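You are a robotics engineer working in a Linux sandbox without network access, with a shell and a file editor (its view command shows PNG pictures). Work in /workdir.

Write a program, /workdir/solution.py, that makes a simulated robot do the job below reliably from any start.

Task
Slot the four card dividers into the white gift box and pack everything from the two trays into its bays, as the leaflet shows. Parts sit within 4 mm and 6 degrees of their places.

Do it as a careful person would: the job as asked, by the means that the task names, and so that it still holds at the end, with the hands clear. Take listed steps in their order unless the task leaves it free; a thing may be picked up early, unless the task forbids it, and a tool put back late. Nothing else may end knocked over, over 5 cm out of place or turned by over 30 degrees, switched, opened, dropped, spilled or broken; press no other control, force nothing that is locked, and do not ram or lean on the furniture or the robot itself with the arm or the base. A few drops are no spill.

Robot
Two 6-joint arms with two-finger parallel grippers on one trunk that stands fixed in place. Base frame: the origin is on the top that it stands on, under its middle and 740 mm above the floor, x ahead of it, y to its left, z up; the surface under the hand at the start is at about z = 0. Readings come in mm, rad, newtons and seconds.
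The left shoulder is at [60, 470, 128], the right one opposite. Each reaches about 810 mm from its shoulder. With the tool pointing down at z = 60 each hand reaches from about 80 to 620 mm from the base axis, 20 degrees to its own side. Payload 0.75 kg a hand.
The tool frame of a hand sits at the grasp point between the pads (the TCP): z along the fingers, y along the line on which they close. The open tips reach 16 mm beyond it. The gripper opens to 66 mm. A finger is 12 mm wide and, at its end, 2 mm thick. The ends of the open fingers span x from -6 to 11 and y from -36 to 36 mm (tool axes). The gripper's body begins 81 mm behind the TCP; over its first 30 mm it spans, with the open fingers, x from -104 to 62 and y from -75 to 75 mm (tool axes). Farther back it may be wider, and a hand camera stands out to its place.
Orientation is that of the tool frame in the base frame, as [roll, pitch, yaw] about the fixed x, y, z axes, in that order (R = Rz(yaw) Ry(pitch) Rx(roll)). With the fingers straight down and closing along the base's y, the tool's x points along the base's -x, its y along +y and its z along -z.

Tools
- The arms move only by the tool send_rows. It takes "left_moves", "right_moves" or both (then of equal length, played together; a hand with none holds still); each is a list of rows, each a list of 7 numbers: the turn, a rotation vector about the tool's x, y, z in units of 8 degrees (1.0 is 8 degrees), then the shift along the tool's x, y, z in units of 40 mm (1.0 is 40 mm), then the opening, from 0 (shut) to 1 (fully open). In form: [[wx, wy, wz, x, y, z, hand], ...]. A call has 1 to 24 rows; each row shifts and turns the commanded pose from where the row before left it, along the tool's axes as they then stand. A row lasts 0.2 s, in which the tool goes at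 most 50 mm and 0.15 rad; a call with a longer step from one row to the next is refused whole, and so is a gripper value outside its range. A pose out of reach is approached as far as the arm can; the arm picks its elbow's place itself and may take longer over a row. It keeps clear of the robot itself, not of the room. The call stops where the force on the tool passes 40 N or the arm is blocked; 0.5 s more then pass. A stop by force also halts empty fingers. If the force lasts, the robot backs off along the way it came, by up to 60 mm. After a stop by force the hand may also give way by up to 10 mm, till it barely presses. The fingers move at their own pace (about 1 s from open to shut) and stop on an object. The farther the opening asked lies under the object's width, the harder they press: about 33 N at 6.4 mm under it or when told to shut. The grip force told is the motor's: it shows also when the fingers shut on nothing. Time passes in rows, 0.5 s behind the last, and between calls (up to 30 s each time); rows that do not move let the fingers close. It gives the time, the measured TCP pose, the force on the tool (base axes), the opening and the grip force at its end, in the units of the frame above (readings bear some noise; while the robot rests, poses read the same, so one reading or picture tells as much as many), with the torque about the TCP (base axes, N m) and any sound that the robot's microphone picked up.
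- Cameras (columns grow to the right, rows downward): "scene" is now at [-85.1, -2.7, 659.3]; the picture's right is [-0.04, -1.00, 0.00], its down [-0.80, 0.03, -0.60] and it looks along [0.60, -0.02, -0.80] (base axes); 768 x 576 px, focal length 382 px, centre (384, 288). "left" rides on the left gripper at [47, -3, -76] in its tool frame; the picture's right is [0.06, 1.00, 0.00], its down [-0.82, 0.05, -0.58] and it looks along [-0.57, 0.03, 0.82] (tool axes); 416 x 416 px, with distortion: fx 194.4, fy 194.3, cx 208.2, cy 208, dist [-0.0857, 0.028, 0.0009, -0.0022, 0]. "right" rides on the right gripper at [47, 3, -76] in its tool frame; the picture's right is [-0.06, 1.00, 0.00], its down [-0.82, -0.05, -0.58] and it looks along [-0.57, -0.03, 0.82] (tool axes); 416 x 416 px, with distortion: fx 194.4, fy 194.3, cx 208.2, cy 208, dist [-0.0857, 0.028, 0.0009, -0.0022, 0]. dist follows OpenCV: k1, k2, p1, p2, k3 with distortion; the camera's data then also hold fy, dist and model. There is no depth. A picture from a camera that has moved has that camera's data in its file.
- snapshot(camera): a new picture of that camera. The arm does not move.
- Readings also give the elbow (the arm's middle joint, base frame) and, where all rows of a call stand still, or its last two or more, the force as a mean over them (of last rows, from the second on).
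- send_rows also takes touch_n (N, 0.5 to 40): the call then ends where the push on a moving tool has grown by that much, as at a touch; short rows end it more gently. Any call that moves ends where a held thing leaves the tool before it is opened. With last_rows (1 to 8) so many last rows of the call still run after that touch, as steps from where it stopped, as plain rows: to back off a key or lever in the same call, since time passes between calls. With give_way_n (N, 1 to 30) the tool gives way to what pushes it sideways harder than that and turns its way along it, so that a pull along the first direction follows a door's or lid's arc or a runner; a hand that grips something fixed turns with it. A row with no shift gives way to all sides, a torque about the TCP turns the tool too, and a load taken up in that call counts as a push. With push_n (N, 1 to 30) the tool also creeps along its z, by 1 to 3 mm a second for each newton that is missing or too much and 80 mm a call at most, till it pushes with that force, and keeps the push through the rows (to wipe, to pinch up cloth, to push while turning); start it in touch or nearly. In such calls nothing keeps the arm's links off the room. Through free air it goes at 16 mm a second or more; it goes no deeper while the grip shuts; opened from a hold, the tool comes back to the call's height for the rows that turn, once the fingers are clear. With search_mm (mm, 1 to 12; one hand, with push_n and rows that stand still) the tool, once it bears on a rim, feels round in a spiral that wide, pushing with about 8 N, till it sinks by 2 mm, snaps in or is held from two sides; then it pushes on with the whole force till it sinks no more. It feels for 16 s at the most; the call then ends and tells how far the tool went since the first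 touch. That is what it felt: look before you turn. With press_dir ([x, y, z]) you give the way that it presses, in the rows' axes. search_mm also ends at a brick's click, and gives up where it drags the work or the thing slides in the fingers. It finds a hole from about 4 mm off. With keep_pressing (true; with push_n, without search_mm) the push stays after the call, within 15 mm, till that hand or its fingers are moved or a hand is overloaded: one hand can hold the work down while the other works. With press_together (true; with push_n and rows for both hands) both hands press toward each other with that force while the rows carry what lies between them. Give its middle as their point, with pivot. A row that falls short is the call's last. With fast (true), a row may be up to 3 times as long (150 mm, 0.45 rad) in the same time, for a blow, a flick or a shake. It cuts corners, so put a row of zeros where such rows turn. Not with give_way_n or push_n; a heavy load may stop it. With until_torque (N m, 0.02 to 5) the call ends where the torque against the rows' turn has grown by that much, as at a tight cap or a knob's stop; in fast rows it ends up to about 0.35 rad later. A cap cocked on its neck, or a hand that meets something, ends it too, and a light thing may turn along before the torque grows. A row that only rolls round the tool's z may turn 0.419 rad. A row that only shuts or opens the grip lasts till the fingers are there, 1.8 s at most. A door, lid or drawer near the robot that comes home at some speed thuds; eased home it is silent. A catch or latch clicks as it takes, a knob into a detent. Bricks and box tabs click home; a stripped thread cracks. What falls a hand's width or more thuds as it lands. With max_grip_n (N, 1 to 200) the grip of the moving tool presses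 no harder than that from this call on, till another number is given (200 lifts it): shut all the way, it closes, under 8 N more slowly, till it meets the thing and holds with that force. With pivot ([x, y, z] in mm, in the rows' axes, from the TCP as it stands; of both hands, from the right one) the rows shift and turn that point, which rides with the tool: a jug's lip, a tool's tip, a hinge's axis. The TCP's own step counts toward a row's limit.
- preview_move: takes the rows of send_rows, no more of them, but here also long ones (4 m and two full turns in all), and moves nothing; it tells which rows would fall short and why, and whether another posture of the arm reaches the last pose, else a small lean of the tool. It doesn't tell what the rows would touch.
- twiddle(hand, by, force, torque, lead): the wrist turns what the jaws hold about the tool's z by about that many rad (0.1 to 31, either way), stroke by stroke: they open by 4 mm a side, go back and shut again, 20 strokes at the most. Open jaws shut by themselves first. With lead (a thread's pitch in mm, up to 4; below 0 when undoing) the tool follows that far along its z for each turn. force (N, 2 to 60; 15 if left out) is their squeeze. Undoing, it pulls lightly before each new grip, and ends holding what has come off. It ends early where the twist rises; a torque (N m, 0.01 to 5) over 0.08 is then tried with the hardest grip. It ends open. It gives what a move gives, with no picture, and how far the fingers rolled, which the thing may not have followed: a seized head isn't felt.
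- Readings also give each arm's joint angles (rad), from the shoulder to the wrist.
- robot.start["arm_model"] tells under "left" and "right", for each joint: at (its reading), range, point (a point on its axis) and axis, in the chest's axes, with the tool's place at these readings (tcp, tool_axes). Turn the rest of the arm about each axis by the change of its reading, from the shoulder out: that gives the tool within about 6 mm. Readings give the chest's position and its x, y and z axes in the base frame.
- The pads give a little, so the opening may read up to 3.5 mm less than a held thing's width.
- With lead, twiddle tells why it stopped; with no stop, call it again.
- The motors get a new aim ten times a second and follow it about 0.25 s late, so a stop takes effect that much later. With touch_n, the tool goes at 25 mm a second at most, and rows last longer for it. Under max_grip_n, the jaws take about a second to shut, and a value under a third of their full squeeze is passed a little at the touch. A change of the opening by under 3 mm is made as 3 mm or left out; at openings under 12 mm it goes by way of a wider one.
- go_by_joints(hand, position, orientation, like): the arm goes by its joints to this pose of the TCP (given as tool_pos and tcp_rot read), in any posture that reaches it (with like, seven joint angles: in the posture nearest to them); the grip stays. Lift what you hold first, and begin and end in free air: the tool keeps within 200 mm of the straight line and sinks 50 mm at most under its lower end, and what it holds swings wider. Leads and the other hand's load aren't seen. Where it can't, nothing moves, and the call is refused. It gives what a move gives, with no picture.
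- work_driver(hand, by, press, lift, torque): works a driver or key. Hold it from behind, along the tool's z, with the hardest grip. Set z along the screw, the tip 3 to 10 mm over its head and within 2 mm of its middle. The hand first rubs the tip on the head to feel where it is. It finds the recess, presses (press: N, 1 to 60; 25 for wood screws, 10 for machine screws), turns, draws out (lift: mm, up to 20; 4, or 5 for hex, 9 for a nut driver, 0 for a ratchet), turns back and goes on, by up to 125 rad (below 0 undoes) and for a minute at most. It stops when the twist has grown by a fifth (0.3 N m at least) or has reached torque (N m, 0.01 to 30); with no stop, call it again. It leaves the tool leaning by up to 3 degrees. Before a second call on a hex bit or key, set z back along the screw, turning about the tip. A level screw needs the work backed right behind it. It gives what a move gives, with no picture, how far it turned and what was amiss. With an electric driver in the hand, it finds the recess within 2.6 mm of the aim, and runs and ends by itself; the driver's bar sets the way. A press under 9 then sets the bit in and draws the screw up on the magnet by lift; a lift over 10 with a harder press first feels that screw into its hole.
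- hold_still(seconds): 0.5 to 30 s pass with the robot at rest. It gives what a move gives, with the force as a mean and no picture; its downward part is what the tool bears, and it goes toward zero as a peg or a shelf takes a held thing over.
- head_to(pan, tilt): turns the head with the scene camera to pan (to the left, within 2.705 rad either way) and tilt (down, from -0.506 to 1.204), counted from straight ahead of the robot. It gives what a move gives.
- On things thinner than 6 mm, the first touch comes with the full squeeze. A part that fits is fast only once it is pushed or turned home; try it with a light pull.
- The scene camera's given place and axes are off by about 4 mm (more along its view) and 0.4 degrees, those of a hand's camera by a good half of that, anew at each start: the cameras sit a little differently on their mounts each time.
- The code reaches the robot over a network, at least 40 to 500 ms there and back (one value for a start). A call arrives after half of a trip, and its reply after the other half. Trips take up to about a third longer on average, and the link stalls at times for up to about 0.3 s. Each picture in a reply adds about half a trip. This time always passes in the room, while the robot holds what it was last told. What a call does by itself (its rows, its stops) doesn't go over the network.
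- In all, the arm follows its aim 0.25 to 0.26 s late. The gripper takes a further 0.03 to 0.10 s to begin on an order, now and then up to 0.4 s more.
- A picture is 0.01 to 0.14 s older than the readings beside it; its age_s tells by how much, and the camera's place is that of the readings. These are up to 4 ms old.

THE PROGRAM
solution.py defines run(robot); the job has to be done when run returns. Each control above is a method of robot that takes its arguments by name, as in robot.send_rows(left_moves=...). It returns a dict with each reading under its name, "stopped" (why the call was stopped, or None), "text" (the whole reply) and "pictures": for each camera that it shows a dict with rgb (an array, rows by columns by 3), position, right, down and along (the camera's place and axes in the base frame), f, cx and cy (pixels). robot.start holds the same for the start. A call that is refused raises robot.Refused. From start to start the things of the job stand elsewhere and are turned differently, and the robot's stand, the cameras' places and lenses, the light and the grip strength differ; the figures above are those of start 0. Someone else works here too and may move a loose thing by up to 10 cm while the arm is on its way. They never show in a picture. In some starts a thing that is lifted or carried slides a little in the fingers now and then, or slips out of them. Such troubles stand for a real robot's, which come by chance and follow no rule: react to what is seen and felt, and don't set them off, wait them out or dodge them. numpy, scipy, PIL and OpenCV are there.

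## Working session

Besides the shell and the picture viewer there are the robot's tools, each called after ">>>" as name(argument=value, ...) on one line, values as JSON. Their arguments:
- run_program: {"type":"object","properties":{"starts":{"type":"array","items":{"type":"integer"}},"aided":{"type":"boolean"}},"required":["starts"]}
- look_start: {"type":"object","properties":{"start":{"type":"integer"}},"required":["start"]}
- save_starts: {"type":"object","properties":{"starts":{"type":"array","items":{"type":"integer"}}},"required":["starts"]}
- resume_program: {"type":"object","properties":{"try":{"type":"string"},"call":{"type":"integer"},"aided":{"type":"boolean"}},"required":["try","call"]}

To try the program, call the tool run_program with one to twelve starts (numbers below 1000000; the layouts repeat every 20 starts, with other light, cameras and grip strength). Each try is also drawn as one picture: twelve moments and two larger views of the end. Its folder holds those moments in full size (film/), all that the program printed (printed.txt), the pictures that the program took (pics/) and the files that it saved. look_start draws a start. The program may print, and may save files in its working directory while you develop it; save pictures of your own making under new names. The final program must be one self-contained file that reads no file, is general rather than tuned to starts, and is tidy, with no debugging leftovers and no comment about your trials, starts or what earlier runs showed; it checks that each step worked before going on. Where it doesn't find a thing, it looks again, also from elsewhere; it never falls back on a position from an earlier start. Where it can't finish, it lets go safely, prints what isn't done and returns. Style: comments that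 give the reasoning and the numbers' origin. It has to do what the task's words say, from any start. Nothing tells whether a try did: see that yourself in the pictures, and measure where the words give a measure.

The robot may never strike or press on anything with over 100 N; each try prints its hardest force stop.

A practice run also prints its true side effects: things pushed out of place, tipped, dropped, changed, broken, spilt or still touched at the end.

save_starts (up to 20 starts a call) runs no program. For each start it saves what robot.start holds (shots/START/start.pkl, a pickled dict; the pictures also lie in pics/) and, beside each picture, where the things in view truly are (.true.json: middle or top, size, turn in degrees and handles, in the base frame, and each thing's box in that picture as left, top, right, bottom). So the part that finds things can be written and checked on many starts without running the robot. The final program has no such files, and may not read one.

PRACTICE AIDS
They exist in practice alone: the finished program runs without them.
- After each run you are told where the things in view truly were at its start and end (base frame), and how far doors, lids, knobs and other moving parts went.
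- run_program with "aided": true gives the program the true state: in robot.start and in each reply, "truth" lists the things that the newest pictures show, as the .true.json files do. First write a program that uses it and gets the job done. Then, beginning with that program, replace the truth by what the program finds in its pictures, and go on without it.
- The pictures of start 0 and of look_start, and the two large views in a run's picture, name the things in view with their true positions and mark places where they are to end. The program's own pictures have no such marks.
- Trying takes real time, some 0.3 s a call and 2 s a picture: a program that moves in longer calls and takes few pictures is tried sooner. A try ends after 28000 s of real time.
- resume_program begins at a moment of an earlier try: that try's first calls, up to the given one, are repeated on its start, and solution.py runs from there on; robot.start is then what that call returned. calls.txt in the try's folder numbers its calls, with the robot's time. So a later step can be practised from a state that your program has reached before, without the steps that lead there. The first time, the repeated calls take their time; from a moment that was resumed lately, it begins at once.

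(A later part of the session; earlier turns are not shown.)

```bash
cd /workdir && cat src/h_survey.py src/i_plan.py
```

```text
# ----------------------------------------------------------------------------
# Taking stock, and finding again what has moved
# ----------------------------------------------------------------------------
# How many there are of each small thing, and how it is turned on its tray.
KIT = {'tube': (2, 0), 'charger': (2, 0), 'insert': (1, 0), 'dental kit': (1, 0), 'comb': (1, 0),
       'cotton buds': (1, 0), 'cable': (1, 90), 'tea': (1, 90), 'towel': (2, 0), 'battery': (2, 0), 'bottle': (2, 0)}
# The dividers stand in a rack, 32 mm apart. One looks like the next, so they are sought together.
RACK = [('long divider', pose())] + [('short divider', pose(-32.3 * k, yaw=-90)) for k in (1, 2, 3)]
RACK_SHAPE = joined([(SHAPES[kind], T) for kind, T in RACK])
# Tall things may topple: the axes of theirs that can then point up.
TOPPLED = {'battery': [(0, 1, 0), (0, -1, 0), (1, 0, 0), (-1, 0, 0)], 'bottle': [(0, 1, 0)],
           'short divider': [(0, 1, 0), (0, -1, 0)], 'long divider': [(1, 0, 0), (-1, 0, 0)]}


def laid(world, shape, T, up):
    """The pose nearest to T in which a shape rests with a given axis of its own pointing up."""
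    axis = T[:3, :3] @ up
    turn = unit(np.cross(axis, (0, 0, 1))) * np.arccos(np.clip(axis[2], -1, 1))
    T = about(apply(T, shape.middle), twist(np.r_[0, 0, 0, turn])) @ T
    return raised(T, world.level(shape, T) - (T[2, 3] if up[2] else lowest(shape, T)))


def sightings(world, view, shape, T, half, turn, count):
    """Scored poses of a shape within `half` mm and `turn` degrees of T, the best first."""
    step = 360.0 if shape.is_round and tilt_of(T) < 45 else min(12.0, 200 / shape.radius)
    turns = np.arange(-int(turn / step), int(turn / step) + 1) * step
    others, found = world.bodies() + world.blinds(), []
    peaks = [(score, raised(X, world.level(shape, X) - world.level(shape, T)))
             for score, X in search(view, shape, T, half, turns, 4 if shape.radius > LARGE else 2, 6 * count)]
    for score, X in itertools.islice((peak for peak in peaks if world.is_free(shape, peak[1])), count):
        X, match, points = snap([view], shape, X, others, resting(shape, X, 4, 3))
        if match > 0.4 and points > 20 and world.is_free(shape, X):
            found.append((match + 0.5 * score, X))
    return sorted(found, key=lambda item: -item[0])


def missing(world):
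    wanted = dict({kind: count for kind, (count, _) in KIT.items()}, **{'long divider': 1, 'box': 1, 'tray': 2})
    return [kind for kind, count in wanted.items() if len(world.of_kind(kind)) < count]


def find_furniture(world, view):
    """The box in the middle and a tray on either side of it."""
    for kind, y in (('box', -40), ('tray', 290), ('tray', -350)):
        if not any(abs(thing.pose[1, 3] - y) < 160 for thing in world.of_kind(kind)):
            for _, T in sightings(world, view, SHAPES[kind], pose(330, y), 160, 25, 3)[:1]:
                world.add(kind, laid(world, SHAPES[kind], T, (0, 0, 1)))


def find_kit(world, view, trays, turn):
    """Look for all that is missing on and around trays. The surest sighting takes its place first."""
    found = []
    for tray, kind in itertools.product(trays, missing(world)):
        floor = pose(*tray.pose[:2, 3], FLOOR, yaw_of(tray.pose))
        if kind == 'long divider':
            found += [(score + 0.2, kind, T) for score, T in sightings(world, view, RACK_SHAPE, floor, 140, turn, 4)]
        elif kind in KIT:
            count, yaw = KIT[kind]
            found += [(score, kind, T) for score, T in
                      sightings(world, view, SHAPES[kind], floor @ pose(yaw=yaw), 140, turn, count + 3)]
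    for score, kind, T in sorted(found, key=lambda item: -item[0]):
        parts = RACK if kind == 'long divider' else [(kind, pose())]
        if score > 0.7 and kind in missing(world) and all(world.is_free(SHAPES[k], T @ X) for k, X in parts):
            for k, X in parts:
                world.add(k, T @ X)


def viewpoint(arm, target, yaw, pitch, distance, roll=0.0):
    """A tool pose from which the hand's camera has a target in the open part of its picture."""
    T = pose(0, 0, 0, yaw, pitch, roll) @ DOWN
    camera = T @ arm.mount
    ray = camera[:3, :3] @ unit(np.array([0, -0.3, 1]))
    return within_reach(arm, shifted(T, target - distance * ray - camera[:3, 3]))


def close_views(rig, point):
    """Views of a point from the nearer free hand, from one side after another."""
    for arm in sorted(rig.arms, key=lambda arm: (rig.held(arm) is not None, -arm.sign * point[1]))[:1]:
        for yaw, pitch in ((0, -10), (-70, -10), (-30, -30)):
            rig.travel(arm, viewpoint(arm, point, arm.sign * yaw, pitch, 260))
            yield rig.look(arm)


def calibrate(rig, arm):
    """Pictures of the known things from different postures teach the arm's errors."""
    world = rig.world
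    box = world.box.pose[:3, 3]
    tray = max((thing.pose[:3, 3] for thing in world.of_kind('tray')), key=lambda place: arm.sign * place[1])
    agreed = 0
    for share, yaw, pitch, roll, distance in ((0.3, -20, 0, 0, 330), (0, 20, -15, 0, 270), (0, -80, 0, 0, 270),
                                              (1, -80, -25, 0, 290), (1, -35, -10, -15, 270), (1, 0, -15, 0, 260)):
        rig.travel(arm, viewpoint(arm, tray + share * (box - tray), arm.sign * yaw, pitch, distance, arm.sign * roll))
        picture = rig.picture(arm)
        if agreed < 3:
            world.align_fingers(picture, arm)
        agreed += world.look(picture, arm, rough=agreed < 2).fit > 0.6
    if agreed < 4:
        raise Trouble("the %s hand's pictures do not agree with the scene" % arm.side)


def take_stock(rig):
    """Find everything, first with the scene camera and then, for what is missing, from the hands."""
    world = rig.world
    for arm in rig.arms:
        rig.park(arm)
    for turn in (12, 45):
        if missing(world):
            picture = rig.picture(None)
            find_furniture(world, world.view(picture, None))
            find_kit(world, world.look(picture, None), world.of_kind('tray'), turn)
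            world.look(picture, None)
    if set(FURNITURE) & set(missing(world)):
        raise Trouble('the box and both trays were not found')
    for arm in rig.arms:
        calibrate(rig, arm)
        rig.park(arm)
    for tray in world.of_kind('tray'):
        for view in close_views(rig, tray.pose[:3, 3]) if missing(world) else ():
            find_kit(world, view, [tray], 45)
    review(rig)


def seek(world, view, thing, half=120):
    """Look for a thing around where it last was, standing or toppled. Tells whether it was found."""
    shape, was_lost, thing.lost, found = world.loaded(thing), thing.lost, True, []
    for up in [(0, 0, 1)] + TOPPLED.get(thing.kind, []):
        T = laid(world, shape, thing.pose, up)
        turn = 30 if thing.kind in FURNITURE else 180 if shape.is_round else 90
        # Only a dropped thing topples, by a quarter turn, and that needs better evidence.
        toppling = (thing.pose[:3, :3] @ up)[2]
        if toppling > 0.7 or (was_lost and toppling > -0.7):
            found += [(score - 0.1 * (toppling < 0.7), X) for score, X in sightings(world, view, shape, T, half, turn, 6)]
    found = [item for item in found if item[0] > 0.7]
    thing.lost = was_lost
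    if found:
        T = max(found, key=lambda item: item[0])[1]
        flat = (0.1, 0.1) if thing.kind in FURNITURE else (1, 2)
        world.stand(thing, T, resting(shape, T, 3, 2, *flat))
    return bool(found)


def review(rig):
    """Check what is believed against the scene camera, and seek what has moved or is lost."""
    world = rig.world
    for arm in rig.arms:
        rig.park(arm)
    picture = rig.picture(None)
    view = world.look(picture, None)
    for thing in world.things:
        # What is in the box is mostly hidden from here, so a poor match says little about it.
        plain = thing is world.box or not (thing.rides_on(world.box) or thing.holder in rig.arms)
        if thing.lost or (plain and world.support(thing) < (0.55 if thing.kind in FURNITURE else 0.35)):
            if seek(world, view, thing) or (thing.lost and seek(world, view, thing, 260)):
                view = world.look(picture, None)
    for thing in world.things:
        if thing.lost and not any(seek(world, view, thing) for view in close_views(rig, thing.middle * (1, 1, 0))):
            raise Trouble('the %s cannot be found' % thing.kind)


# ----------------------------------------------------------------------------
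# Choosing a hand and a grip
# ----------------------------------------------------------------------------
class Grip:
    """One way to hold a thing: the tool's pose on it, its width there, the squeeze in N, and a cost."""

    def __init__(self, tool, width, force, cost):
        self.tool, self.width, self.force, self.cost = tool, width, force, cost


def grips(spots, width, force, yaws=(0, 180), cost=0):
    """Grips from above with the fingertips at any of some spots, the best first. Leaning adds reach."""
    return [Grip(pose(*spot, yaw, pitch) @ DOWN @ pose(z=-TIP), width, force, cost + rank + abs(pitch) / 12)
            for (rank, spot), yaw, pitch in itertools.product(enumerate(spots), yaws, (0, -8, -16, -24, 8, 16))]


# The tips go only as deep as a safe hold needs, because the bays leave them little room. Cartons
# and soft things get a light squeeze; the thin dividers feel the full one at the first touch anyway.
CARTON_GRIPS = grips([(0, 0, 9), (-12, 0, 9), (0, 0, 11), (-30, 0, 9), (30, 0, 9)], 27, 8)
GRIPS = {
    'short divider': grips([(0, 0, 20), (-12, 0, 20)], 3, 200),
    'long divider': grips([(0, 0, 20), (0, 14, 20), (0, 56, 20)], 3, 200, (90, -90)),
    'tube': grips([(-24, 0, 7.5), (-24, 0, 9.5)], 23.5, 10),
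    'charger': grips([(0, 0, 16), (-12, 0, 16), (12, 0, 16)], 33, 15),
    'insert': grips([(0, 0, 16)], 3, 15),  # by the web between its holes: it is too wide for the hand
    'dental kit': CARTON_GRIPS, 'comb': CARTON_GRIPS, 'cotton buds': CARTON_GRIPS,
    'cable': grips([(0, 0, 6), (0, 0, 9)], 38, 10),
    'tea': grips([(0, 0, 21)], 38, 8) + grips([(0, 0, 21)], 54, 8, (90, -90), 6),
    'towel': grips([(0, 0, 8), (-12, 0, 8), (0, 0, 10), (-26, 0, 8), (26, 0, 8)], 41, 8),
    'battery': grips([(0, 0, 50), (-15, 0, 50), (15, 0, 50)], 28, 30),
    'bottle': grips([(0, 0, 68)], 20, 25, range(0, 360, 30)),
}
LET_GO = 4.0  # the fingers open this much wider than a thing to let go of it
AJAR = 4.0    # the opening for pressing on a thing's top
SNUG = ('short divider', 'long divider', 'insert', 'bottle')  # these have about 1 mm of play in their places


def levelled(thing):
    """A thing's pose without a slight tilt, which the pads will take out."""
    T = thing.pose
    return T if tilt_of(T) > 7 else pose(*thing.middle, yaw_of(T)) @ inv(pose(*thing.shape.middle))


def room(world, thing, T, opening):
    """The gap between a hand at a pose and all but the thing that it handles."""
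    hand = hand_bodies(T, opening)
    return gap(hand, world.bodies(thing), min(6.0, *(lowest(*body) for body in hand)))


def reaches(arm, T, rise, spare=1.0):
    """Whether a hand gets to a pose and to one above it, its wrist unwound. Plans keep some reach spare."""
    return abs(yaw_of(T @ DOWN)) < 120 - 5 * spare and all(
        arm.stretch(X) < 591 - 7 * spare and arm.joints_for(X, margin=0.1 + 0.1 * spare) is not None
        for X in (raised(T, rise), T))


def release_height(world, thing, T, opening, most):
    """How far above a pose the hand has to stay for its fingers to be clear; None if over `most`."""
    def clear(height):
        return room(world, thing, raised(T, height), opening) > 1.0

    low, high = 0.0, most
    if not clear(high):
        return None
    if clear(low):
        return low
    while high - low > 1:
        middle = (low + high) / 2
        low, high = (low, middle) if clear(middle) else (middle, high)
    return high


def clearance(world, thing, T, most):
    """The gap around a thing on its way down to a pose, up to a limit."""
    return gap([(thing.shape, raised(T, height)) for height in (4, 12, 24, 36)], world.bodies(thing), most)


def neighbours(world, thing, T):
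    """The loose things in the box that lie next to or under a thing at a pose."""
    return [other for other in world.known(thing) if other.holder is world.box and other.kind not in SNUG
            and gap([(thing.shape, T)], [other.body], 6) < 6]


def centred(world, thing, place):
    """A place, shifted by up to 2 mm to the middle of the room that the ribs and the neighbours leave."""
    for axis in np.eye(3)[:2] if thing.kind not in SNUG else ():
        options = [(abs(way), Place(place.holder, place.local @ pose(*way * axis))) for way in np.arange(-2, 2.1, 0.5)]
        others = [other.body for other in world.known(thing) if axis[1] or other.kind in ('box', 'long divider')]
        place = max(options, key=lambda item: gap([(thing.shape, raised(item[1].pose, 4))], others, 1.5) - item[0] / 4)[1]
    return place


def tippings(thing):
    """A thing's poses when tipped up about an edge of its underside, the slightest first, with a cost."""
    shape, options = thing.shape, []
    # Half of the angle at which the thing would topple, and no more than the slope of a finger's back.
    most = np.minimum((25, 20), np.arctan2(shape.high[:2], shape.middle[2]) / DEG / 2) * (thing.kind not in SNUG)
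    for roll, pitch in itertools.product(range(-20, 21, 4), range(-25, 26, 5)):
        if abs(pitch) <= most[0] and abs(roll) <= most[1] and min(abs(roll), abs(pitch)) <= 5:
            X = about((np.sign(pitch) * shape.high[0], -np.sign(roll) * shape.high[1]), pose(pitch=pitch, roll=roll))
            options.append(((apply(X, shape.middle)[2] - shape.middle[2]) / 2 + (abs(roll) + abs(pitch)) / 8, X))
    return sorted(options, key=lambda item: item[0])


def landing(world, arm, thing, grip, T, limit, spare=1.0):
    """The pose, relative to its place T, in which a thing is best let go, and a cost.

    The fingers are wedges, too thick for the gaps beside most things. Leaning away from a wall
    makes room for them, and a thing that already rests on one edge sinks flat without wandering.
    The cost is the free fall that remains, in mm, and a little for the tipping.
    """
    best = limit, None
    least = clearance(world, thing, T, 2.2) - 0.2  # tipping must not bring a thing closer to the walls on its way in
    for cost, X in tippings(thing):
        # A thing that falls while tipped lands on a corner, so there the fall counts for more.
        tool, weight = T @ X @ grip.tool, 1 + cost / 15
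        if cost > best[0] - 1:
            break
        height = release_height(world, thing, tool, grip.width + LET_GO, (best[0] - cost) / weight)
        if height is not None and reaches(arm, raised(tool, height), RIM + 8 - height, spare) and (
                tilt_of(X) < 1 or clearance(world, thing, raised(T @ X, height), 2.2) > least):
            best = cost + weight * height, inv(T) @ raised(T @ X, height)
    return best


def best_grip(world, thing, start, goal, limit):
    """The cheapest way to take a thing from one pose to another: (cost, arm, grip); the limit and None if none."""
    best = limit, None, None
    for grip, arm in itertools.product(sorted(GRIPS[thing.kind], key=lambda grip: grip.cost), world.arms):
        ends = start @ grip.tool, goal @ grip.tool
        total = grip.cost + abs(yaw_of(ends[1] @ DOWN)) / 200 + sum(max(0, arm.stretch(T) - 540) for T in ends) / 40
        if (total < best[0] - 0.3 and reaches(arm, ends[0], 50) and reaches(arm, ends[1], RIM + 8)
                and room(world, thing, ends[0], grip.width + 6) > 1):
            fall, release = landing(world, arm, thing, grip, goal, min(55, 4 * (best[0] - total)))
            if release is not None:
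                best = total + fall / 4, arm, grip
    return best


def pressing(world, thing, place):
    """Where to put the shut fingertips on a thing to draw it to a place: the arm, and its pose on the thing.

    A thing that is turned is drawn by the end that is farther off, else by its middle.
    """
    def off(spot):
        return (apply(place.pose, spot) - apply(thing.pose, spot))[:2]

    middle = thing.shape.middle
    ends = [middle + (s * 0.65 * thing.shape.high[0], 0, 0) for s in (-1, 1)]
    end = max(ends, key=lambda spot: np.linalg.norm(off(spot)))
    for spot in [end, middle] if np.linalg.norm(off(end) - off(middle)) > 1.0 else [middle]:
        over = apply(thing.pose, spot) + (0, 0, 100)
        depth, owner = cast([thing.body], over, np.array([[0, 0, -1.0]]))[:2]
        for pitch, arm in itertools.product((0, -10, -20), sorted(world.arms, key=lambda arm: -arm.sign * over[1])):
            T = pose(*over[:2], over[2] - depth[0], yaw_of(place.pose), pitch) @ DOWN @ pose(-4, 0, -TIP)
            if owner[0] == 0 and reaches(arm, T, 70, 0) and room(world, thing, T, AJAR) > 1:
                return arm, inv(thing.pose) @ T
    return None, None


def stopovers(world, thing):
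    """Where one hand can leave a thing for the other: a divider in a free slot, the rest on the table."""
    if thing.kind.endswith('divider'):
        places = [Place(world.box, pose(0, y, FLOOR)) for y in SLOTS_Y if thing.kind == 'short divider']
    else:
        places = [Place(None, pose(x, y, 0, yaw)) for x in (125, 95) for y in (0, 90, -90) for yaw in (0, 90)]
    return [place for place in places if apart(place.pose, thing.pose)[0] > 15
            and gap([(thing.shape, raised(place.pose, 1))], world.bodies(thing), 30) > (0.3 if place.holder else 20)]


def route(world, thing, goal):
    """The next leg of a thing's way to a place: the arm, the grip, and where it is put down."""
    (cost, arm, grip), stop = best_grip(world, thing, levelled(thing), goal.pose, 30), goal
    # A stopover is worth its while if it saves about 14 mm of free fall.
    for place in stopovers(world, thing) if cost > 7 else ():
        first = best_grip(world, thing, levelled(thing), place.pose, cost - 3.5)
        second = first[1] and best_grip(world, thing, place.pose, goal.pose, cost - 3.5 - first[0])
        if second and second[1]:
            cost, arm, grip, stop = 3 + first[0] + second[0], first[1], first[2], place
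    if arm is None:
        raise Trouble('no hand can take the %s to its place' % thing.kind)
    return arm, grip, stop
```

```bash
cd /workdir && cat src/j_skills.py src/k_job.py
```

```text
# ----------------------------------------------------------------------------
# Taking and putting
# ----------------------------------------------------------------------------
def holds(arm, thing):
    """The pads give a little, so the opening reads somewhat less than the thing's width."""
    return max(thing.grip.width - 6, 0.6) < arm.width < thing.grip.width + 4


def check_hold(arm, thing):
    if not holds(arm, thing):
        raise Trouble('the %s is not in the hand' % thing.kind)


def seat_in_hand(world, arm, thing, grip):
    """The pads centre a thing and turn it parallel to them; along them it stays as it lay."""
    world.hand_over(thing, arm)
    world.loosen(thing.at, seen_from(thing.local, np.eye(4), spread((0.3, 3, 0.3), (2, 0.3, 3))))
    squared = [1, 3, 5]
    noise = spread(0.3, (0.4, 0, 0.3) if thing.kind.endswith('divider') else 1.0)[squared][:, squared]
    world.learn((adjoint(thing.local) @ world.block(thing.at))[squared], -step_of(thing.local @ grip.tool)[squared], noise)


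def take(rig, arm, thing, grip):
    """Come down on a thing in stages, making sure at each that it is still there, and lift it."""
    world, planned = rig.world, thing.pose
    slotted = thing.kind in SNUG and thing.rides_on(world.box) and lowest(*thing.body) < FLOOR + 10

    def tool(height=0.0):
        return raised(levelled(thing) @ grip.tool, height)

    def check(least):
        if slotted:
            return rig.follow([arm], thing)
        world.loosen(thing.at, resting(thing.shape, thing.pose, 0.7, 0.5, 0.1, 0.7))
        rig.follow([arm], thing, resting(thing.shape, thing.pose, 8, 6, 1, 1))
        if apart(thing.pose, planned)[0] > 6:
            world.hand_over(thing, None)  # it stays where it was seen, even if its tray has moved too
            raise Trouble('the %s has moved' % thing.kind)
        if world.support(thing) < least:
            raise Trouble('the %s is not where it was' % thing.kind)

    rig.travel(arm, tool(next((height for height in (50, 70) if room(world, thing, tool(height), OPEN + 10) >= 6), 90)))
    check(0.28)
    # The insert's holes leave the fingers less room than is seen from outside.
    extras = (10,) if thing.kind == 'insert' else (24, 18, 12)
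    extra = next((extra for extra in extras if room(world, thing, tool(), min(OPEN, grip.width + extra)) > 2), 6)
    rig.fingers(arm, grip.width + extra)
    rig.creep(arm, rig.above(arm, tool(), apply(thing.pose, thing.shape.corners)[:, 2].max() + 6), 20)
    check(0.25)
    if rig.creep(arm, tool(), 8) > 2.5:
        raise Trouble('the fingers met something above the %s' % thing.kind)
    check(0.15)
    thing.grip = grip
    rig.fingers(arm, 0, grip.force)
    check_hold(arm, thing)
    seat_in_hand(world, arm, thing, grip)
    start = arm.pose
    rig.move(arm, [raised(start, 15)], pace=4)
    rig.move(arm, [raised(start, 50)], pace=15)
    check_hold(arm, thing)


def watch_point(rig, arm, T, thing, target):
    """The pose from which the free hand sees most of a thing at a target pose, while the other hand is at T."""
    world, free = rig.world, rig.other(arm)
    working = hand_bodies(T, arm.width) + hand_bodies(raised(T, 60), arm.width)
    bodies = [(thing.shape, target)] + world.bodies(thing) + working[:4]
    view, best = View(rig.robot.start['pictures'][free.side]), (0, None)
    for yaw, pitch in itertools.product((30, 60, 90), (-25, -45)):
        for distance in range(220, 460, 30):
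            X = viewpoint(free, apply(target, thing.shape.middle), -free.sign * yaw, pitch, distance)
            hand = hand_bodies(X, OPEN)
            if reaches(free, X, 0) and apply(X, FINGERTIPS)[:, 2].min() > 105 and gap(hand, working, 30) >= 30:
                view.T = X @ free.mount
                best = max(best, (len(Outline(view, bodies + hand, [0]).uv), X), key=lambda item: item[0])
                break
    return best[1]


def watchers(rig, arm, T, thing, target):
    """One camera can't tell depth, so the free hand comes to watch from the side. Gives the hands that look."""
    X = watch_point(rig, arm, T, thing, target)
    if X is None:
        return [arm]
    rig.travel(rig.other(arm), X)
    return [arm, rig.other(arm)]


def draw_out(rig, arm):
    """Lift the fingers slowly out from between things, and open them when they are clear."""
    start = arm.pose
    rig.move(arm, [raised(start, 20)], pace=5)
    rig.move(arm, [rig.above(arm, raised(start, 45), RIM + 35)], pace=20)
    rig.fingers(arm, OPEN)


# The stops on the way down into the box: the height of the thing's underside, and the sideways miss
# that is allowed there. A strict stop lies just above each edge that a thing could catch on (the rim
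# at 62, ribs and dividers at 40, the insert at 34, the notches at 22), and a mere check 8 mm below it.
ANY = 99.0
SNUG_STOPS = [(68, 2.0), (57, ANY), (52, ANY), (43.5, 0.8), (32, ANY)]
STOPS = {'short divider': SNUG_STOPS, 'long divider': SNUG_STOPS + [(25.5, 1.2), (14, ANY)], 'insert': SNUG_STOPS,
         'bottle': [(72, 2.0), (50, ANY), (37.5, 0.8), (26, ANY)]}
LOOSE_STOPS = [(72, 2.0), (44, 1.5)]
# A divider is only 2 mm shorter than the box is wide. Turned a little, it passes the rim with 7 mm to
# spare, and the walls centre it as it is turned back. The insert passes the rim 3 mm off the wall.
ENTRIES = {'short divider': pose(yaw=15), 'long divider': pose(yaw=12), 'insert': pose(y=3)}


class Delivery:
    """Lowering the held thing to a place and letting go of it."""

    def __init__(self, rig, arm, place):
        self.rig, self.world, self.arm, self.place = rig, rig.world, arm, place
        self.thing, self.cameras = rig.held(arm), [arm]
        self.snug = self.thing.kind in SNUG and place.holder is not None
        self.entry = ENTRIES.get(self.thing.kind, pose()) if self.snug else pose()
        if np.linalg.norm(self.entry[:3, 3]) == 0 and yaw_of(place.pose @ inv(self.thing.local) @ DOWN) > 0:
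            self.entry = inv(self.entry)  # of the two ways to turn, the one that unwinds the wrist
        self.plan()

    def plan(self):
        """Choose the pose in which to let go, for the thing as it now sits in the fingers."""
        thing = self.thing
        self.seat = thing.local
        grip = Grip(inv(self.seat), thing.grip.width, thing.grip.force, 0)
        self.release = landing(self.world, self.arm, thing, grip, self.place.pose, 75, spare=0)[1]
        if self.release is None:
            raise Trouble('there is no room for the %s' % thing.kind)

    def bottom(self):
        return lowest(self.thing.shape, self.place.pose @ self.release)

    def aim(self, height):
        """The tool's pose for a height of the thing's underside."""
        entry = between(pose(), self.entry, np.clip((height - 52) / 5, 0, 1))
        return raised(self.place.pose @ entry @ self.release, height - self.bottom()) @ inv(self.thing.local)

    def slide_since(self, seat):
        corners = self.thing.shape.corners
        return np.linalg.norm(apply(self.thing.local, corners) - apply(seat, corners), axis=1).max()

    def inspect(self):
        """Look at the thing and its place. The box is light and may have been nudged."""
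        world, thing = self.world, self.thing
        check_hold(self.arm, thing)
        world.loosen(thing.at, in_fingers(thing, 0.1, 0.1))
        world.loosen(world.box.at, spread((0.5, 0.5, 0), (0, 0, 0.2)))
        self.rig.follow(self.cameras, thing, in_fingers(thing, 5, 6))

    def miss(self, height):
        """The largest sideways offset of the thing's corners from where they should be."""
        corners = apply(self.thing.local, self.thing.shape.corners)
        return np.abs((apply(self.arm.pose, corners) - apply(self.aim(height), corners)) @ self.place.pose[:3, :2]).max()

    def approach(self):
        """Bring the thing over its place, and see whether it has slid in the fingers on the way."""
        rig, arm = self.rig, self.arm
        rig.travel(arm, within_reach(arm, self.aim(98 if self.place.holder else self.bottom() + 30)))
        if self.place.holder:
            T = self.aim(max(40, self.bottom()))
            self.cameras = watchers(rig, arm, T, self.thing, T @ self.thing.local)
        self.world.loosen(self.thing.at, in_fingers(self.thing, 0.6, 0.4))
        self.inspect()
        if self.slide_since(self.seat) > 2:
            self.plan()

    def lower(self):
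        """Go from stop to stop. After a miss, rise a little and come down again; after a catch, go back."""
        stops = STOPS.get(self.thing.kind, LOOSE_STOPS) if self.place.holder else [(self.bottom() + 14, ANY)]
        last = (self.bottom() + 0.5, ANY if self.snug or not self.place.holder else 1.2)
        stops = [stop for stop in stops if stop[0] > last[0] + 6] + [last]
        at, misses = 0, 0
        for _ in range(len(stops) + 10):
            (height, play), seat = stops[at], self.thing.local
            self.rig.creep(self.arm, self.aim(height), 5 if self.snug else 8)
            self.inspect()
            if self.thing.middle[2] - apply(self.aim(height) @ self.thing.local, self.thing.shape.middle)[2] > 2.5 or (
                    self.slide_since(seat) > 4):
                at = max(0, at - 1)
            elif self.miss(height) > play * (1 + misses / 4):
                misses += 1
            elif at + 1 < len(stops):
                at, misses = at + 1, 0
                continue
            else:
                return
            self.rig.move(self.arm, [within_reach(self.arm, self.aim(stops[at][0] + 8.5))], pace=4)
        raise Trouble('the %s does not go into its place' % self.thing.kind)

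    def let_go(self):
        """Open a little, draw the fingers out, and see where the thing has come to rest."""
        rig, world, arm, thing = self.rig, self.world, self.arm, self.thing
        rig.fingers(arm, thing.grip.width + LET_GO + (2 if thing.grip.width < 10 else 0))
        doubt = resting(thing.shape, self.place.pose, *((0.5, 0.3, 0.2, 0.2) if self.snug else (2, 2, 0.3, 0.4)))
        stuck = [thing.pose, between(thing.pose, self.place.pose, 0.4)] if apart(thing.pose, self.place.pose)[0] > 6 else []
        world.put(thing, self.place.holder, self.place.local, doubt)
        draw_out(rig, arm)
        for other in neighbours(world, thing, thing.pose):
            world.loosen(other.at, resting(other.shape, other.pose, 1, 0.7))
        rig.follow(self.cameras, thing, resting(thing.shape, thing.pose, 5, 5, 4, 7), stuck)

    def run(self):
        self.approach()
        self.lower()
        self.let_go()


def ease(rig, thing, place):
    """Draw a thing that lies a little off toward its place, with the fingertips on its top."""
    world = rig.world
    arm, tool = pressing(world, thing, place)
    if arm is None:
        return
    rig.park(rig.other(arm))
    rig.travel(arm, rig.above(arm, thing.pose @ tool, RIM + 20))
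    cameras = watchers(rig, arm, thing.pose @ tool, thing, thing.pose)
    world.loosen(thing.at, resting(thing.shape, thing.pose, 0.7, 0.5))
    rig.follow(cameras, thing)
    rig.fingers(arm, AJAR)
    rig.creep(arm, raised(thing.pose @ tool, 1), 8)
    spot = apply(tool, (0, 0, TIP))
    went = rig.drag(arm, (apply(place.pose, spot) - apply(thing.pose, spot)) * (1, 1, 0))
    draw_out(rig, arm)
    # The fingertips may have slid, or the thing may have turned about its other end.
    T = shifted(thing.pose, 0.6 * went)
    world.put(thing, world.box, inv(world.box.pose) @ T, resting(thing.shape, T, 1.5, 1.5, 0.3, 0.4))
    world.loosen(world.box.at, spread((1, 1, 0), (0, 0, 0.4)))
    rig.follow(cameras, thing, resting(thing.shape, T, 4, 4, 3, 5), [place.pose])


def carry(rig, thing, goal):
    """One leg of a thing's way to its goal. If it sits badly in the hand, it is put down for a new grip."""
    world, place = rig.world, goal
    if thing.holder not in rig.arms:
        arm, grip, place = route(world, thing, goal)
        rig.park(rig.other(arm))
        take(rig, arm, thing, grip)
    for place in [place] + stopovers(world, thing):
        try:
            delivery = Delivery(rig, thing.holder, place)
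        except Trouble:
            continue
        return delivery.run()
    raise Trouble('there is no room to put the %s down' % thing.kind)


def withdraw(rig):
    """After a trouble: note what has slipped from the fingers, and lift both hands clear."""
    for arm in rig.arms:
        thing = rig.held(arm)
        if thing is not None and not holds(arm, thing):
            rig.world.hand_over(thing, None)
            thing.lost, thing = True, None
        if thing is None and 0.6 < arm.width < OPEN - 2:
            rig.fingers(arm, max(arm.opening, arm.width + LET_GO))
        rig.move(arm, [rig.above(arm, arm.pose, CLEAR)], pace=10)
        if thing is None and arm.opening < OPEN:
            rig.fingers(arm, OPEN)


# ----------------------------------------------------------------------------
# The job
# ----------------------------------------------------------------------------
BACK, FRONT = 33.25, -60.75           # the middles of the bays behind and before the long divider
BAYS = (104.9, 57.8, -11.25, -92.65)  # and from left to right
# The leaflet's steps in their order, with the places in the box. Within a step, what stands by a wall goes first.
PACKING = [
    ('short divider', 0, SLOTS_Y[2], 0), ('short divider', 0, SLOTS_Y[1], 0), ('short divider', 0, SLOTS_Y[0], 0),
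    ('long divider', SLOT_X, 0, 0),
    ('tube', BACK, BAYS[0], 0), ('tube', BACK, BAYS[1], 0),
    ('charger', FRONT, BAYS[0], 0), ('charger', FRONT, BAYS[1], 0), ('insert', FRONT, BAYS[3], 0),
    ('dental kit', BACK - 1.2, BAYS[2] + 29, 0), ('cotton buds', BACK - 1.2, BAYS[2] - 29, 0), ('comb', BACK, BAYS[2], 0),
    ('cable', FRONT, BAYS[2] + 21.25, 0), ('tea', FRONT, BAYS[2] - 21.25, 0),
    ('towel', BACK, BAYS[2] + 21, 16.5), ('towel', BACK, BAYS[2] - 21, 16.5),
    ('battery', BACK, BAYS[3] - 15.5, 0), ('battery', BACK, BAYS[3] + 16.5, 0),
    ('bottle', FRONT, BAYS[3] - 16.1, 0), ('bottle', FRONT, BAYS[3] + 16.1, 0),
]


def place_for(world, kind, x, y, z):
    """A bottle goes into the insert's hole, wherever the insert has come to stand."""
    if kind == 'bottle':
        return Place(world.of_kind('insert')[0], pose(0, y - BAYS[3]))
    return Place(world.box, pose(x, y, FLOOR + z))


def lies_within(thing, place, distance, angle):
    T = inv(place.pose) @ thing.pose
    turn = tilt_of(T) if thing.shape.is_round else apart(pose(), T)[1]
    return turn < angle and np.linalg.norm(apply(T, thing.shape.middle) - thing.shape.middle) < distance


def pack(rig, thing, place):
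    """Bring a thing to its place. After any trouble, take stock again and go on from how things then stand."""
    def arrived():
        return thing.holder not in rig.arms and lies_within(thing, place, 8, 12)

    trouble = None
    for _ in range(12):
        try:
            if trouble:
                withdraw(rig)
                review(rig)
            trouble = None
            if not arrived():
                carry(rig, thing, place)
            if arrived():
                return
        except Trouble as news:
            trouble = news
    raise trouble or Trouble('the %s does not stay in its place' % thing.kind)


def pack_step(rig, step, packed):
    """Pack the nearest thing that is left of a step's kind."""
    world, kind = rig.world, step[0]
    place = place_for(world, *step)
    left = [thing for thing in world.of_kind(kind) if thing not in packed]
    if not left:
        raise Trouble('no %s was found' % kind)
    thing = min(left, key=lambda thing: apart(thing.pose, world.box.pose)[0])
    pack(rig, thing, place)
    packed[thing] = place


def finish(rig):
    """Put down what is still held, and take the hands away."""
    withdraw(rig)
    for arm in rig.arms:
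        thing = rig.held(arm)
        if thing is not None:
            T = pose(125, arm.sign * 90)
            rig.travel(arm, raised(T, 20) @ inv(thing.local))
            rig.creep(arm, T @ inv(thing.local))
            rig.fingers(arm, OPEN)
            rig.world.hand_over(thing, None)
        rig.park(arm)


def run(robot):
    rig, packed = Rig(robot), {}
    try:
        take_stock(rig)
        for step in PACKING:
            pack_step(rig, step, packed)
    except Trouble as trouble:
        print('Stopped: %s. Not packed: %s.' % (trouble, ', '.join(step[0] for step in PACKING[len(packed):])))
    try:
        finish(rig)
    except Trouble as trouble:
        print('The hands could not be taken away: %s.' % trouble)
    for thing, place in packed.items():
        if not lies_within(thing, place, 4, 6):
            print('The %s does not seem to sit exactly in its place.' % thing.kind)
```

```bash
cd /workdir && cat shim.py build.py ed.py x6.py sl.sh; cat fake.py
```

```text
# ---- development shim
import pickle, time, traceback, functools
np.set_printoptions(precision=1, suppress=True, linewidth=200)
LOG=open('log.txt','w');CALLS=[0];NOW=[0.0];LOOKS=[];TRUTH=[None];RIG=[None]
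def log(*a): print('[%d %.0fs]'%(CALLS[0],NOW[0]),*a,file=LOG,flush=True)
class Counting:
    def __init__(s,r): s.r=r;s.start=r.start;s.Refused=r.Refused
    def __getattr__(s,n):
        f=getattr(s.r,n)
        def g(**k):
            CALLS[0]+=1;r=f(**k);NOW[0]=r.get('t',NOW[0])
            if n=='snapshot': TRUTH[0]=r.get('truth')
            if n!='snapshot' and not r.get('stopped') is None: log('STOPPED',r['stopped'])
            if r.get('heard'): log('SOUND',r['heard'])
            return r
        return g
def state(w,full=False):
    d=dict(arms=[{k:(v.copy() if hasattr(v,'copy') else v) for k,v in vars(a).items()} for a in w.arms],head=w.head.copy(),
      things=[dict({k:v for k,v in vars(t).items() if k not in('shape','holder')},grip=t.grip and dict(vars(t.grip)),holder=None if t.holder is None else t.holder.side if isinstance(t.holder,Arm) else w.things.index(t.holder)) for t in w.things],
      tints={None if k is None else k.side:v for k,v in w.tints.items()},calls=CALLS[0])
    d['doubt']=w.doubt.copy() if full else np.zeros(0)
    return d
def restore(d):
    w=World.__new__(World);w.arms=[]
    for v in d['arms']:
        a=Arm.__new__(Arm);vars(a).update({k:(x.copy() if hasattr(x,'copy') else x) for k,x in v.items()});w.arms.append(a)
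    side={a.side:a for a in w.arms};w.head=d['head'];w.doubt=d['doubt'].copy();w.things=[]
    for v in d['things']:
        t=Thing(v['kind'],v['at']);vars(t).update(v);w.things.append(t)
        if t.grip: t.grip=Grip(**t.grip)
    for t in w.things: t.holder=side[t.holder] if isinstance(t.holder,str) else None if t.holder is None else w.things[t.holder]
    w.tints={side.get(k):v for k,v in d['tints'].items()}
    return w
def st6(T): return step_of(T)*[1,1,1,1/DEG,1/DEG,1/DEG]
_look=World.look;_agree=agreement;LAST={}
def agreement(view,outline,fit,number):
    if len(set(outline.body))>1: LAST.update(uv=outline.uv,fit=fit)
    return _agree(view,outline,fit,number)
def look(self,picture,arm,*a,**k):
    before=state(self,True);c0=self.camera(arm)[0].copy();v=_look(self,picture,arm,*a,**k);n=len(LOOKS);LOOKS.append(0)
    log('look',n,arm.side if arm else 'scene','fit %.2f innov %.1f %.2f'%(v.fit,*apart(c0,v.T)),' '.join('%s:%.2f'%(t.kind[:5],t.match) for t in self.things if t.points>25 and t.match<0.2)[:70])
    pic=dict(picture,rgb=cv2.imencode('.png',np.asarray(picture['rgb']))[1])
    np.savez_compressed('look%03d.npz'%n,d=np.frombuffer(pickle.dumps(dict(before=before,after=state(self),pic=pic,arm=arm.side if arm else None,uv=LAST.get('uv'),fit=LAST.get('fit'),truth=TRUTH[0])),np.uint8))
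    return v
World.look=look
NAMES={'box':'white gift box','insert':'bottle insert','bottle':'gift bottle','battery':'spare battery','charger':'travel charger','tube':'cream gift tube','cable':'coiled cable','tea':'tea carton'}
def true_off(w,thing):
    """true middle and believed middle in the box frame"""
    tr=TRUTH[0]
    if not tr: return ''
    tr=tr['things'] if isinstance(tr,dict) else tr
    c=[t for t in tr if t['name']==NAMES.get(thing.kind,thing.kind)];b=[t for t in tr if t['name']=='white gift box']
    if not c: return ''
    t=min(c,key=lambda t:np.linalg.norm(t['centre']-thing.middle));B=w.box.pose
    sh=(b[0]['centre']-w.box.middle)*[1,1,0] if b else 0
    return 'TRUE %s yaw %d tilt %d est %s'%(apply(inv(B),t['centre']-sh),(t['yaw']+(0 if thing.kind=='short divider' else 90)-yaw_of(B)+90)%180-90,t['tilt'],apply(inv(B),thing.middle))
def wrap(owner,name,before=None,after=None):
    f=getattr(owner,name) if owner else globals()[name]
    @functools.wraps(f)
    def g(*a,**k):
        s=before(*a,**k) if before else None
        r=f(*a,**k)
        if after: after(r,s,*a,**k)
        return r
    setattr(owner,name,g) if owner else globals().update({name:g})
_ti=Trouble.__init__
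Trouble.__init__=lambda s,m:(log('TROUBLE',m),_ti(s,m))[1]
wrap(World,'chase',lambda w,v,t,*d:(t.pose,t.match),lambda r,s,w,v,t,*d:r and log('CHASED',t.kind,'from %.2f by'%s[1],st6(inv(s[0])@t.pose)))
wrap(Rig,'follow',None,lambda r,s,rig,a,t,*d:log(' follow',t.kind[:5],'%.2f/%d'%(t.match,t.points),'on %.2f'%(rig.world.support(rig.world.ground(t.middle),100) if rig.world.ground(t.middle) else 1),true_off(rig.world,t)))
wrap(None,'seek',lambda w,v,t,*a:(t.pose,t.match),lambda r,s,w,v,t,*a:log('SEEK',t.kind,'%.2f'%s[1],r,st6(inv(s[0])@t.pose),t.middle))
wrap(None,'take',lambda rig,a,t,g:log('== take',t.kind,a.side,t.middle,'grip',g.tool[:3,3],Rotation.from_matrix((g.tool@DOWN)[:3,:3]).as_euler('xyz',degrees=True)))
wrap(None,'seat_in_hand',lambda w,a,t,g:log('gripped',a.width,a.squeeze,st6(inv(t.pose@g.tool)@a.pose)))
wrap(Delivery,'plan',None,lambda r,s,d:log('release',st6(d.release),'bottom %.1f'%d.bottom(),'at',d.place.local[:3,3]))
def _insp(r,s,d):
    z=lowest(*d.thing.body);log('inspect z %.1f'%z,'off',st6(inv(d.aim(z)@d.thing.local)@d.thing.pose),'miss %.1f'%d.miss(z),'slid %.1f'%d.slide_since(s),'inhand',st6(d.thing.local@d.thing.grip.tool)[[0,2,4]])
wrap(Delivery,'inspect',lambda d:d.thing.local,_insp)
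wrap(Delivery,'let_go',None,lambda r,s,d:log('PLACED',d.thing.kind,'%.2f/%d'%(d.thing.match,d.thing.points),st6(inv(d.place.pose)@d.thing.pose)))
def _fing(r,s,rig,arm,opening,force=None):
    t=rig.held(arm)
    if TRUTH[0] and t and opening>0: rig.picture(arm);log(' opened',true_off(rig.world,t))
wrap(Rig,'fingers',None,_fing)
def _cp(rig,step,packed):
    n=PACKING.index(step);pickle.dump((state(rig.world,True),[rig.world.things.index(t) for t in packed]),open('cp%02d.pkl'%n,'wb'));log('CHECKPOINT',n)
wrap(None,'pack_step',_cp)
def _fin(r,s,rig):
    w=rig.world;rig.look(None)
    for t in w.things:
        if t.rides_on(w.box): log('FINAL',t.kind,st6(inv(w.box.pose)@t.pose),'%.2f'%t.match)
    pickle.dump(state(w,True),open('final.pkl','wb'))
wrap(None,'finish',None,_fin)
wrap(None,'route',lambda *a:time.process_time(),lambda r,s,*a:log('route %.1f s'%(time.process_time()-s),r[2].local[:3,3]))
wrap(None,'ease',lambda rig,t,p:log('== ease',t.kind,st6(inv(p.pose)@t.pose)),lambda r,s,rig,t,p:log('EASED',t.kind,'%.2f/%d'%(t.match,t.points),st6(inv(p.pose)@t.pose)))
wrap(Rig,'drag',None,lambda r,s,rig,a,sh:log(' drag',sh,'went',r))
def _send(r,s,rig,arm,w,pace=0,force=None,**k):
    if force is not None: log('  force',np.array(force),'tip',apply(arm.pose,(0,0,TIP)))
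wrap(Rig,'send',None,_send)
_run=run;RESUME=None;UNTIL=99
def run(robot):
    global take_stock,pack_step,Rig
    if RESUME:
        d,done=pickle.load(open('/workdir/runs/%s/cp%02d.pkl'%RESUME,'rb'));_ps=pack_step;CALLS[0]=d['calls']
        def init(rig,r):
            rig.robot=r;rig.world=restore(d);rig.arms=rig.world.arms;r.start=dict(r.start,pictures=pickle.load(open('/workdir/shots/0/start.pkl','rb'))['pictures'])
            for t in rig.world.things: t.shape=SHAPES[t.kind]
        Rig.__init__=init;take_stock=lambda rig:None
        def pack_step(rig,step,packed):
            n=PACKING.index(step)
            if n<RESUME[1]: packed[rig.world.things[done[n]]]=place_for(rig.world,*step)
            elif n<UNTIL: _ps(rig,step,packed)
    _run(Counting(robot))
import sys,glob
src=''.join(open(f).read() for f in sorted(glob.glob('/workdir/src/[a-z]_*.py')))
for f in sys.argv[1:]: src+='\n\n'+open(f).read()
open('/workdir/solution.py','w').write(src)
compile(src,'solution.py','exec')
def sub(f,a,b):
    import glob
    f=glob.glob('/workdir/src/%s_*.py'%f)[0] if len(f)==1 else f
    s=open(f).read(); assert s.count(a)==1,(f,a,s.count(a)); open(f,'w').write(s.replace(a,b))
def cut(f,a,b,new):
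    import glob
    f=glob.glob('/workdir/src/%s_*.py'%f)[0] if len(f)==1 else f
    s=open(f).read();i=s.index(a);j=s.index(b,i) if b else len(s);open(f,'w').write(s[:i]+new+s[j:])

RESUME=('019_start5',11);UNTIL=12
REC=[]
def _rec(r,s,rig,control,**k):
    for a in rig.arms:
        if a.aim is not None: REC.append((a.side,a.aim-a.q,a.jacobian(a.q),r[a.side+'_wrist_force'],r[a.side+'_moment']))
wrap(Rig,'call',None,_rec)
def _rec2(r,s,rig,arm,*a,**k):
    if len(REC)<150: rig.call('hold_still',seconds=0.5)
wrap(Rig,'move',None,_rec2)
def pack_step(rig,step,packed):
    w=rig.world
    for t,p in list(packed.items())[::-1]:
        d={'dental kit':pose(0,1.5),'cotton buds':pose(0,-1.5),'tube':pose(1.3,0),'charger':pose(2,2)}.get(t.kind)
        if d is not None:
            for k in range(1 if t.kind=='charger' else 2): ease(rig,t,Place(p.holder,p.local@d))
    pickle.dump(REC,open('rec.pkl','wb'))
#!/bin/bash
# sl.sh run start cpA cpB [pattern to drop]
awk "/CHECKPOINT $3\$/,/CHECKPOINT $4\$/" runs/$1_start$2/log.txt | grep -v "${5:-zzzz}" | sed 's/  */ /g; s/\[ /[/g; s/ \]/]/g; s/short divider/sd/' | cut -c1-${W:-150}
"""fake.py start [first last] [event...] : physics-free robot, for logic tests. events: k:move:dx:dy:yaw k:slip k:topple k:box:dx:dy:yaw k:tray:dx:dy:yaw"""
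import sys,os,pickle,json,glob,time
S=int(sys.argv[1]);first,last=map(int,sys.argv[2:4]);events=[a.split(':') for a in sys.argv[4:]]
d=f'/workdir/runs/fake_start{S}';os.system(f'rm -rf {d};mkdir -p {d}');os.chdir(d)
src=''.join(open(f).read() for f in sorted(glob.glob('/workdir/src/[a-z]_*.py')))+'\n\n'+open('/workdir/shim.py').read();open('all.py','w').write(src)
exec(compile(src,d+'/all.py','exec'))
_d=open('/workdir/dev.py').read();_N=NAMES;exec(_d[_d.index('NAMES='):]);W0=truth_world(S);NAMES=_N
class Fake:
    class Refused(Exception): pass
    def __init__(s):
        s.start=pickle.load(open(f'/workdir/shots/{S}/start.pkl','rb'));s.arms={k:Arm(k,s.start,0) for k in('left','right')};s.W=W0;s.t=0;s.rays={};s.held={}
        for a in s.arms.values(): a.cmd=a.reading;a.aim=a.q.copy()
        s.box=[w for w in s.W if w[0]=='box'][0];used=[]
        for k,x,y,z in PACKING[:first]:
            w=min((w for w in s.W if w[0]==k and not any(w is u for u in used)),key=lambda w:apart(w[1],s.box[1])[0]);used.append(w)
        s.pre=list(zip(used,PACKING))
    def reply(s,stopped=None):
        r=dict(stopped=stopped,t=s.t,text='')
        for k,a in s.arms.items():
            a.pose=T=a.chain(a.q)[0];r.update({k+'_tool_pos':T[:3,3].tolist(),k+'_tcp_rot':Rotation.from_matrix(T[:3,:3]).as_euler('xyz').tolist(),k+'_joint angles':np.insert(a.q,2,0).tolist(),k+'_gripper_width':a.width,k+'_gripper_force':10})
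            if k in s.held: s.held[k][0][1]=T@s.held[k][1]
        return r
    def go(s,a):
        aim=a.solve(a.cmd,a.aim)
        if aim is None: print('FAKE: no ik');return
        a.aim=aim;a.q=np.clip(a.q,aim-a.sag-a.stick,aim-a.sag+a.stick)
    def go_by_joints(s,hand,position,orientation,like):
        a=s.arms[hand];a.cmd=pose(*position,*np.array(orientation)[::-1]/DEG);s.go(a);return s.reply()
    def settle(s,w,up=None):
        sh=SHAPES[w[0]];ups=[(0,0,1)]+TOPPLED.get(w[0],[])
        up=up or max(ups,key=lambda u:(w[1][:3,:3]@u)[2]);m=apply(w[1],sh.middle)
        on=[v for v in s.W if v[0] in FURNITURE and (np.abs(apply(inv(v[1]),m))<SHAPES[v[0]].high)[:2].all()]
        G=type('G',(),{'level':lambda *a:FLOOR if on else 0})()
        w[1]=raised(laid(G,sh,w[1],up),16.5 if w[0]=='towel' and on and on[0][0]=='box' else 0)
    def event(s,a,k):
        for e in events:
            if int(e[0])!=STEP[0]: continue
            if e[1] in('move','tray') and not s.held and a.pose[2,3]<130 and a.width>30:
                w=min((w for w in s.W if w[0] not in FURNITURE),key=lambda w:np.linalg.norm(w[1][:2,3]-a.pose[:2,3]))
            elif e[1]=='box' and k in s.held and np.linalg.norm(a.pose[:2,3]-s.box[1][:2,3])<170: w=s.box
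            elif e[1] in('slip','topple') and k in s.held and lowest(SHAPES[s.held[k][0][0]],s.held[k][0][1])>25:
                w=s.held.pop(k)[0];a.width=0;s.settle(w,TOPPLED[w[0]][0] if e[1]=='topple' else None)
                if len(e)>2: w[1]=pose(float(e[2]),float(e[3]))@about(apply(w[1],SHAPES[w[0]].middle),pose(yaw=float(e[4])))@w[1];s.settle(w)
                events.remove(e);log('EVENT',e);return 'the held thing left the tool'
            elif e[1]=='slide' and k in s.held and a.pose[2,3]>120:
                s.held[k]=(s.held[k][0],pose(float(e[2]),0,float(e[3]),0,float(e[4]))@s.held[k][1]);events.remove(e);log('EVENT',e);return
            else: continue
            if e[1]=='tray': w=min((v for v in s.W if v[0]=='tray'),key=lambda v:apart(v[1],w[1])[0])
            M=pose(float(e[2]),float(e[3]))@about(w[1][:3,3],pose(yaw=float(e[4])));T=w[1]
            for v in s.W:
                if v is w or (w[0] in FURNITURE and v[1][2,3]<30 and (np.abs(apply(inv(T),v[1][:3,3]))<SHAPES[w[0]].high)[:2].all()): v[1]=M@v[1]
            if w[0] not in FURNITURE: s.settle(w)
            events.remove(e);log('EVENT',e);return
    def send_rows(s,max_grip_n=None,**k):
        (k,rows),=k.items();k=k.split('_')[0];a=s.arms[k];assert 1<=len(rows)<=24
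        for r in rows:
            assert np.linalg.norm(r[3:6])*40<=50 and np.linalg.norm(r[:3])*8*DEG<=0.15 and 0<=r[6]<=1
            a.cmd=a.cmd@twist(np.r_[np.array(r[3:6])*40,np.array(r[:3])*8*DEG]);s.go(a);s.t+=0.2
        s.reply();o=rows[-1][6]*66
        if k in s.held:
            if o>a.width+1: s.settle(s.held.pop(k)[0]);a.width=o
        elif o==0 and a.width>0:
            a.width=0
            for w in s.W:
                for g in GRIPS.get(w[0],[]):
                    e=step_of(inv(w[1]@g.tool)@a.pose)
                    if k not in s.held and np.linalg.norm(e[:3])<5 and (np.linalg.norm(e[3:])<0.1 or w[0]=='bottle'): s.held[k]=(w,inv(a.pose)@w[1]);a.width=g.width-0.7
        else: a.width=o
        return s.reply(s.event(a,k))
    def snapshot(s,camera):
        p=dict(s.start['pictures'][camera]);v=View(p);h,w=v.rgb.shape[:2]
        if camera not in s.rays:
            uv=np.stack(np.meshgrid(np.arange(w),np.arange(h)),-1).reshape(-1,1,2).astype(float);K=np.array([[v.f[0],0,v.centre[0]],[0,v.f[1],v.centre[1]],[0,0,1]])
            s.rays[camera]=unit(np.c_[cv2.undistortPoints(uv,K,v.dist)[:,0],np.ones(h*w)])
        T=v.T if camera=='scene' else s.arms[camera].pose@s.arms[camera].mount
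        B=[(SHAPES[k],X) for k,X in s.W]+[b for a in s.arms.values() for b in hand_bodies(a.pose,a.width,FINGERS)[:2]]
        p['rgb']=cv2.GaussianBlur(np.clip(np.exp(cast(B,T[:3,3],s.rays[camera]@T[:3,:3].T)[2])-DARK,0,255).reshape(h,w,3),(0,0),0.7).astype(np.uint8)
        return dict(pictures={camera:p})
R=Fake();STEP=[-1];_ps=pack_step
def pack_step(rig,step,packed):
    n=PACKING.index(step)
    if n<first:
        w=R.pre[n][0];t=min(rig.world.of_kind(w[0]),key=lambda t:apart(t.pose,w[1])[0]);pl=place_for(rig.world,*step)
        w[1]=R.box[1]@pose(step[1],step[2],FLOOR+step[3]);rig.world.put(t,pl.holder,pl.local,spread(0.5,0.3));packed[t]=pl
    elif n<last: STEP[0]=n;_ps(rig,step,packed)
t0=time.time();run(R);print('took %.0f s'%(time.time()-t0),'calls',CALLS[0],'looks',len(LOOKS),'events left',events)
print([(k,st6(inv(R.box[1])@T)[[0,1,2,5]]) for k,T in R.W if k not in FURNITURE and np.abs(apply(inv(R.box[1]),T[:3,3])).max()<125][-(last-first):] if 0 else '')
```

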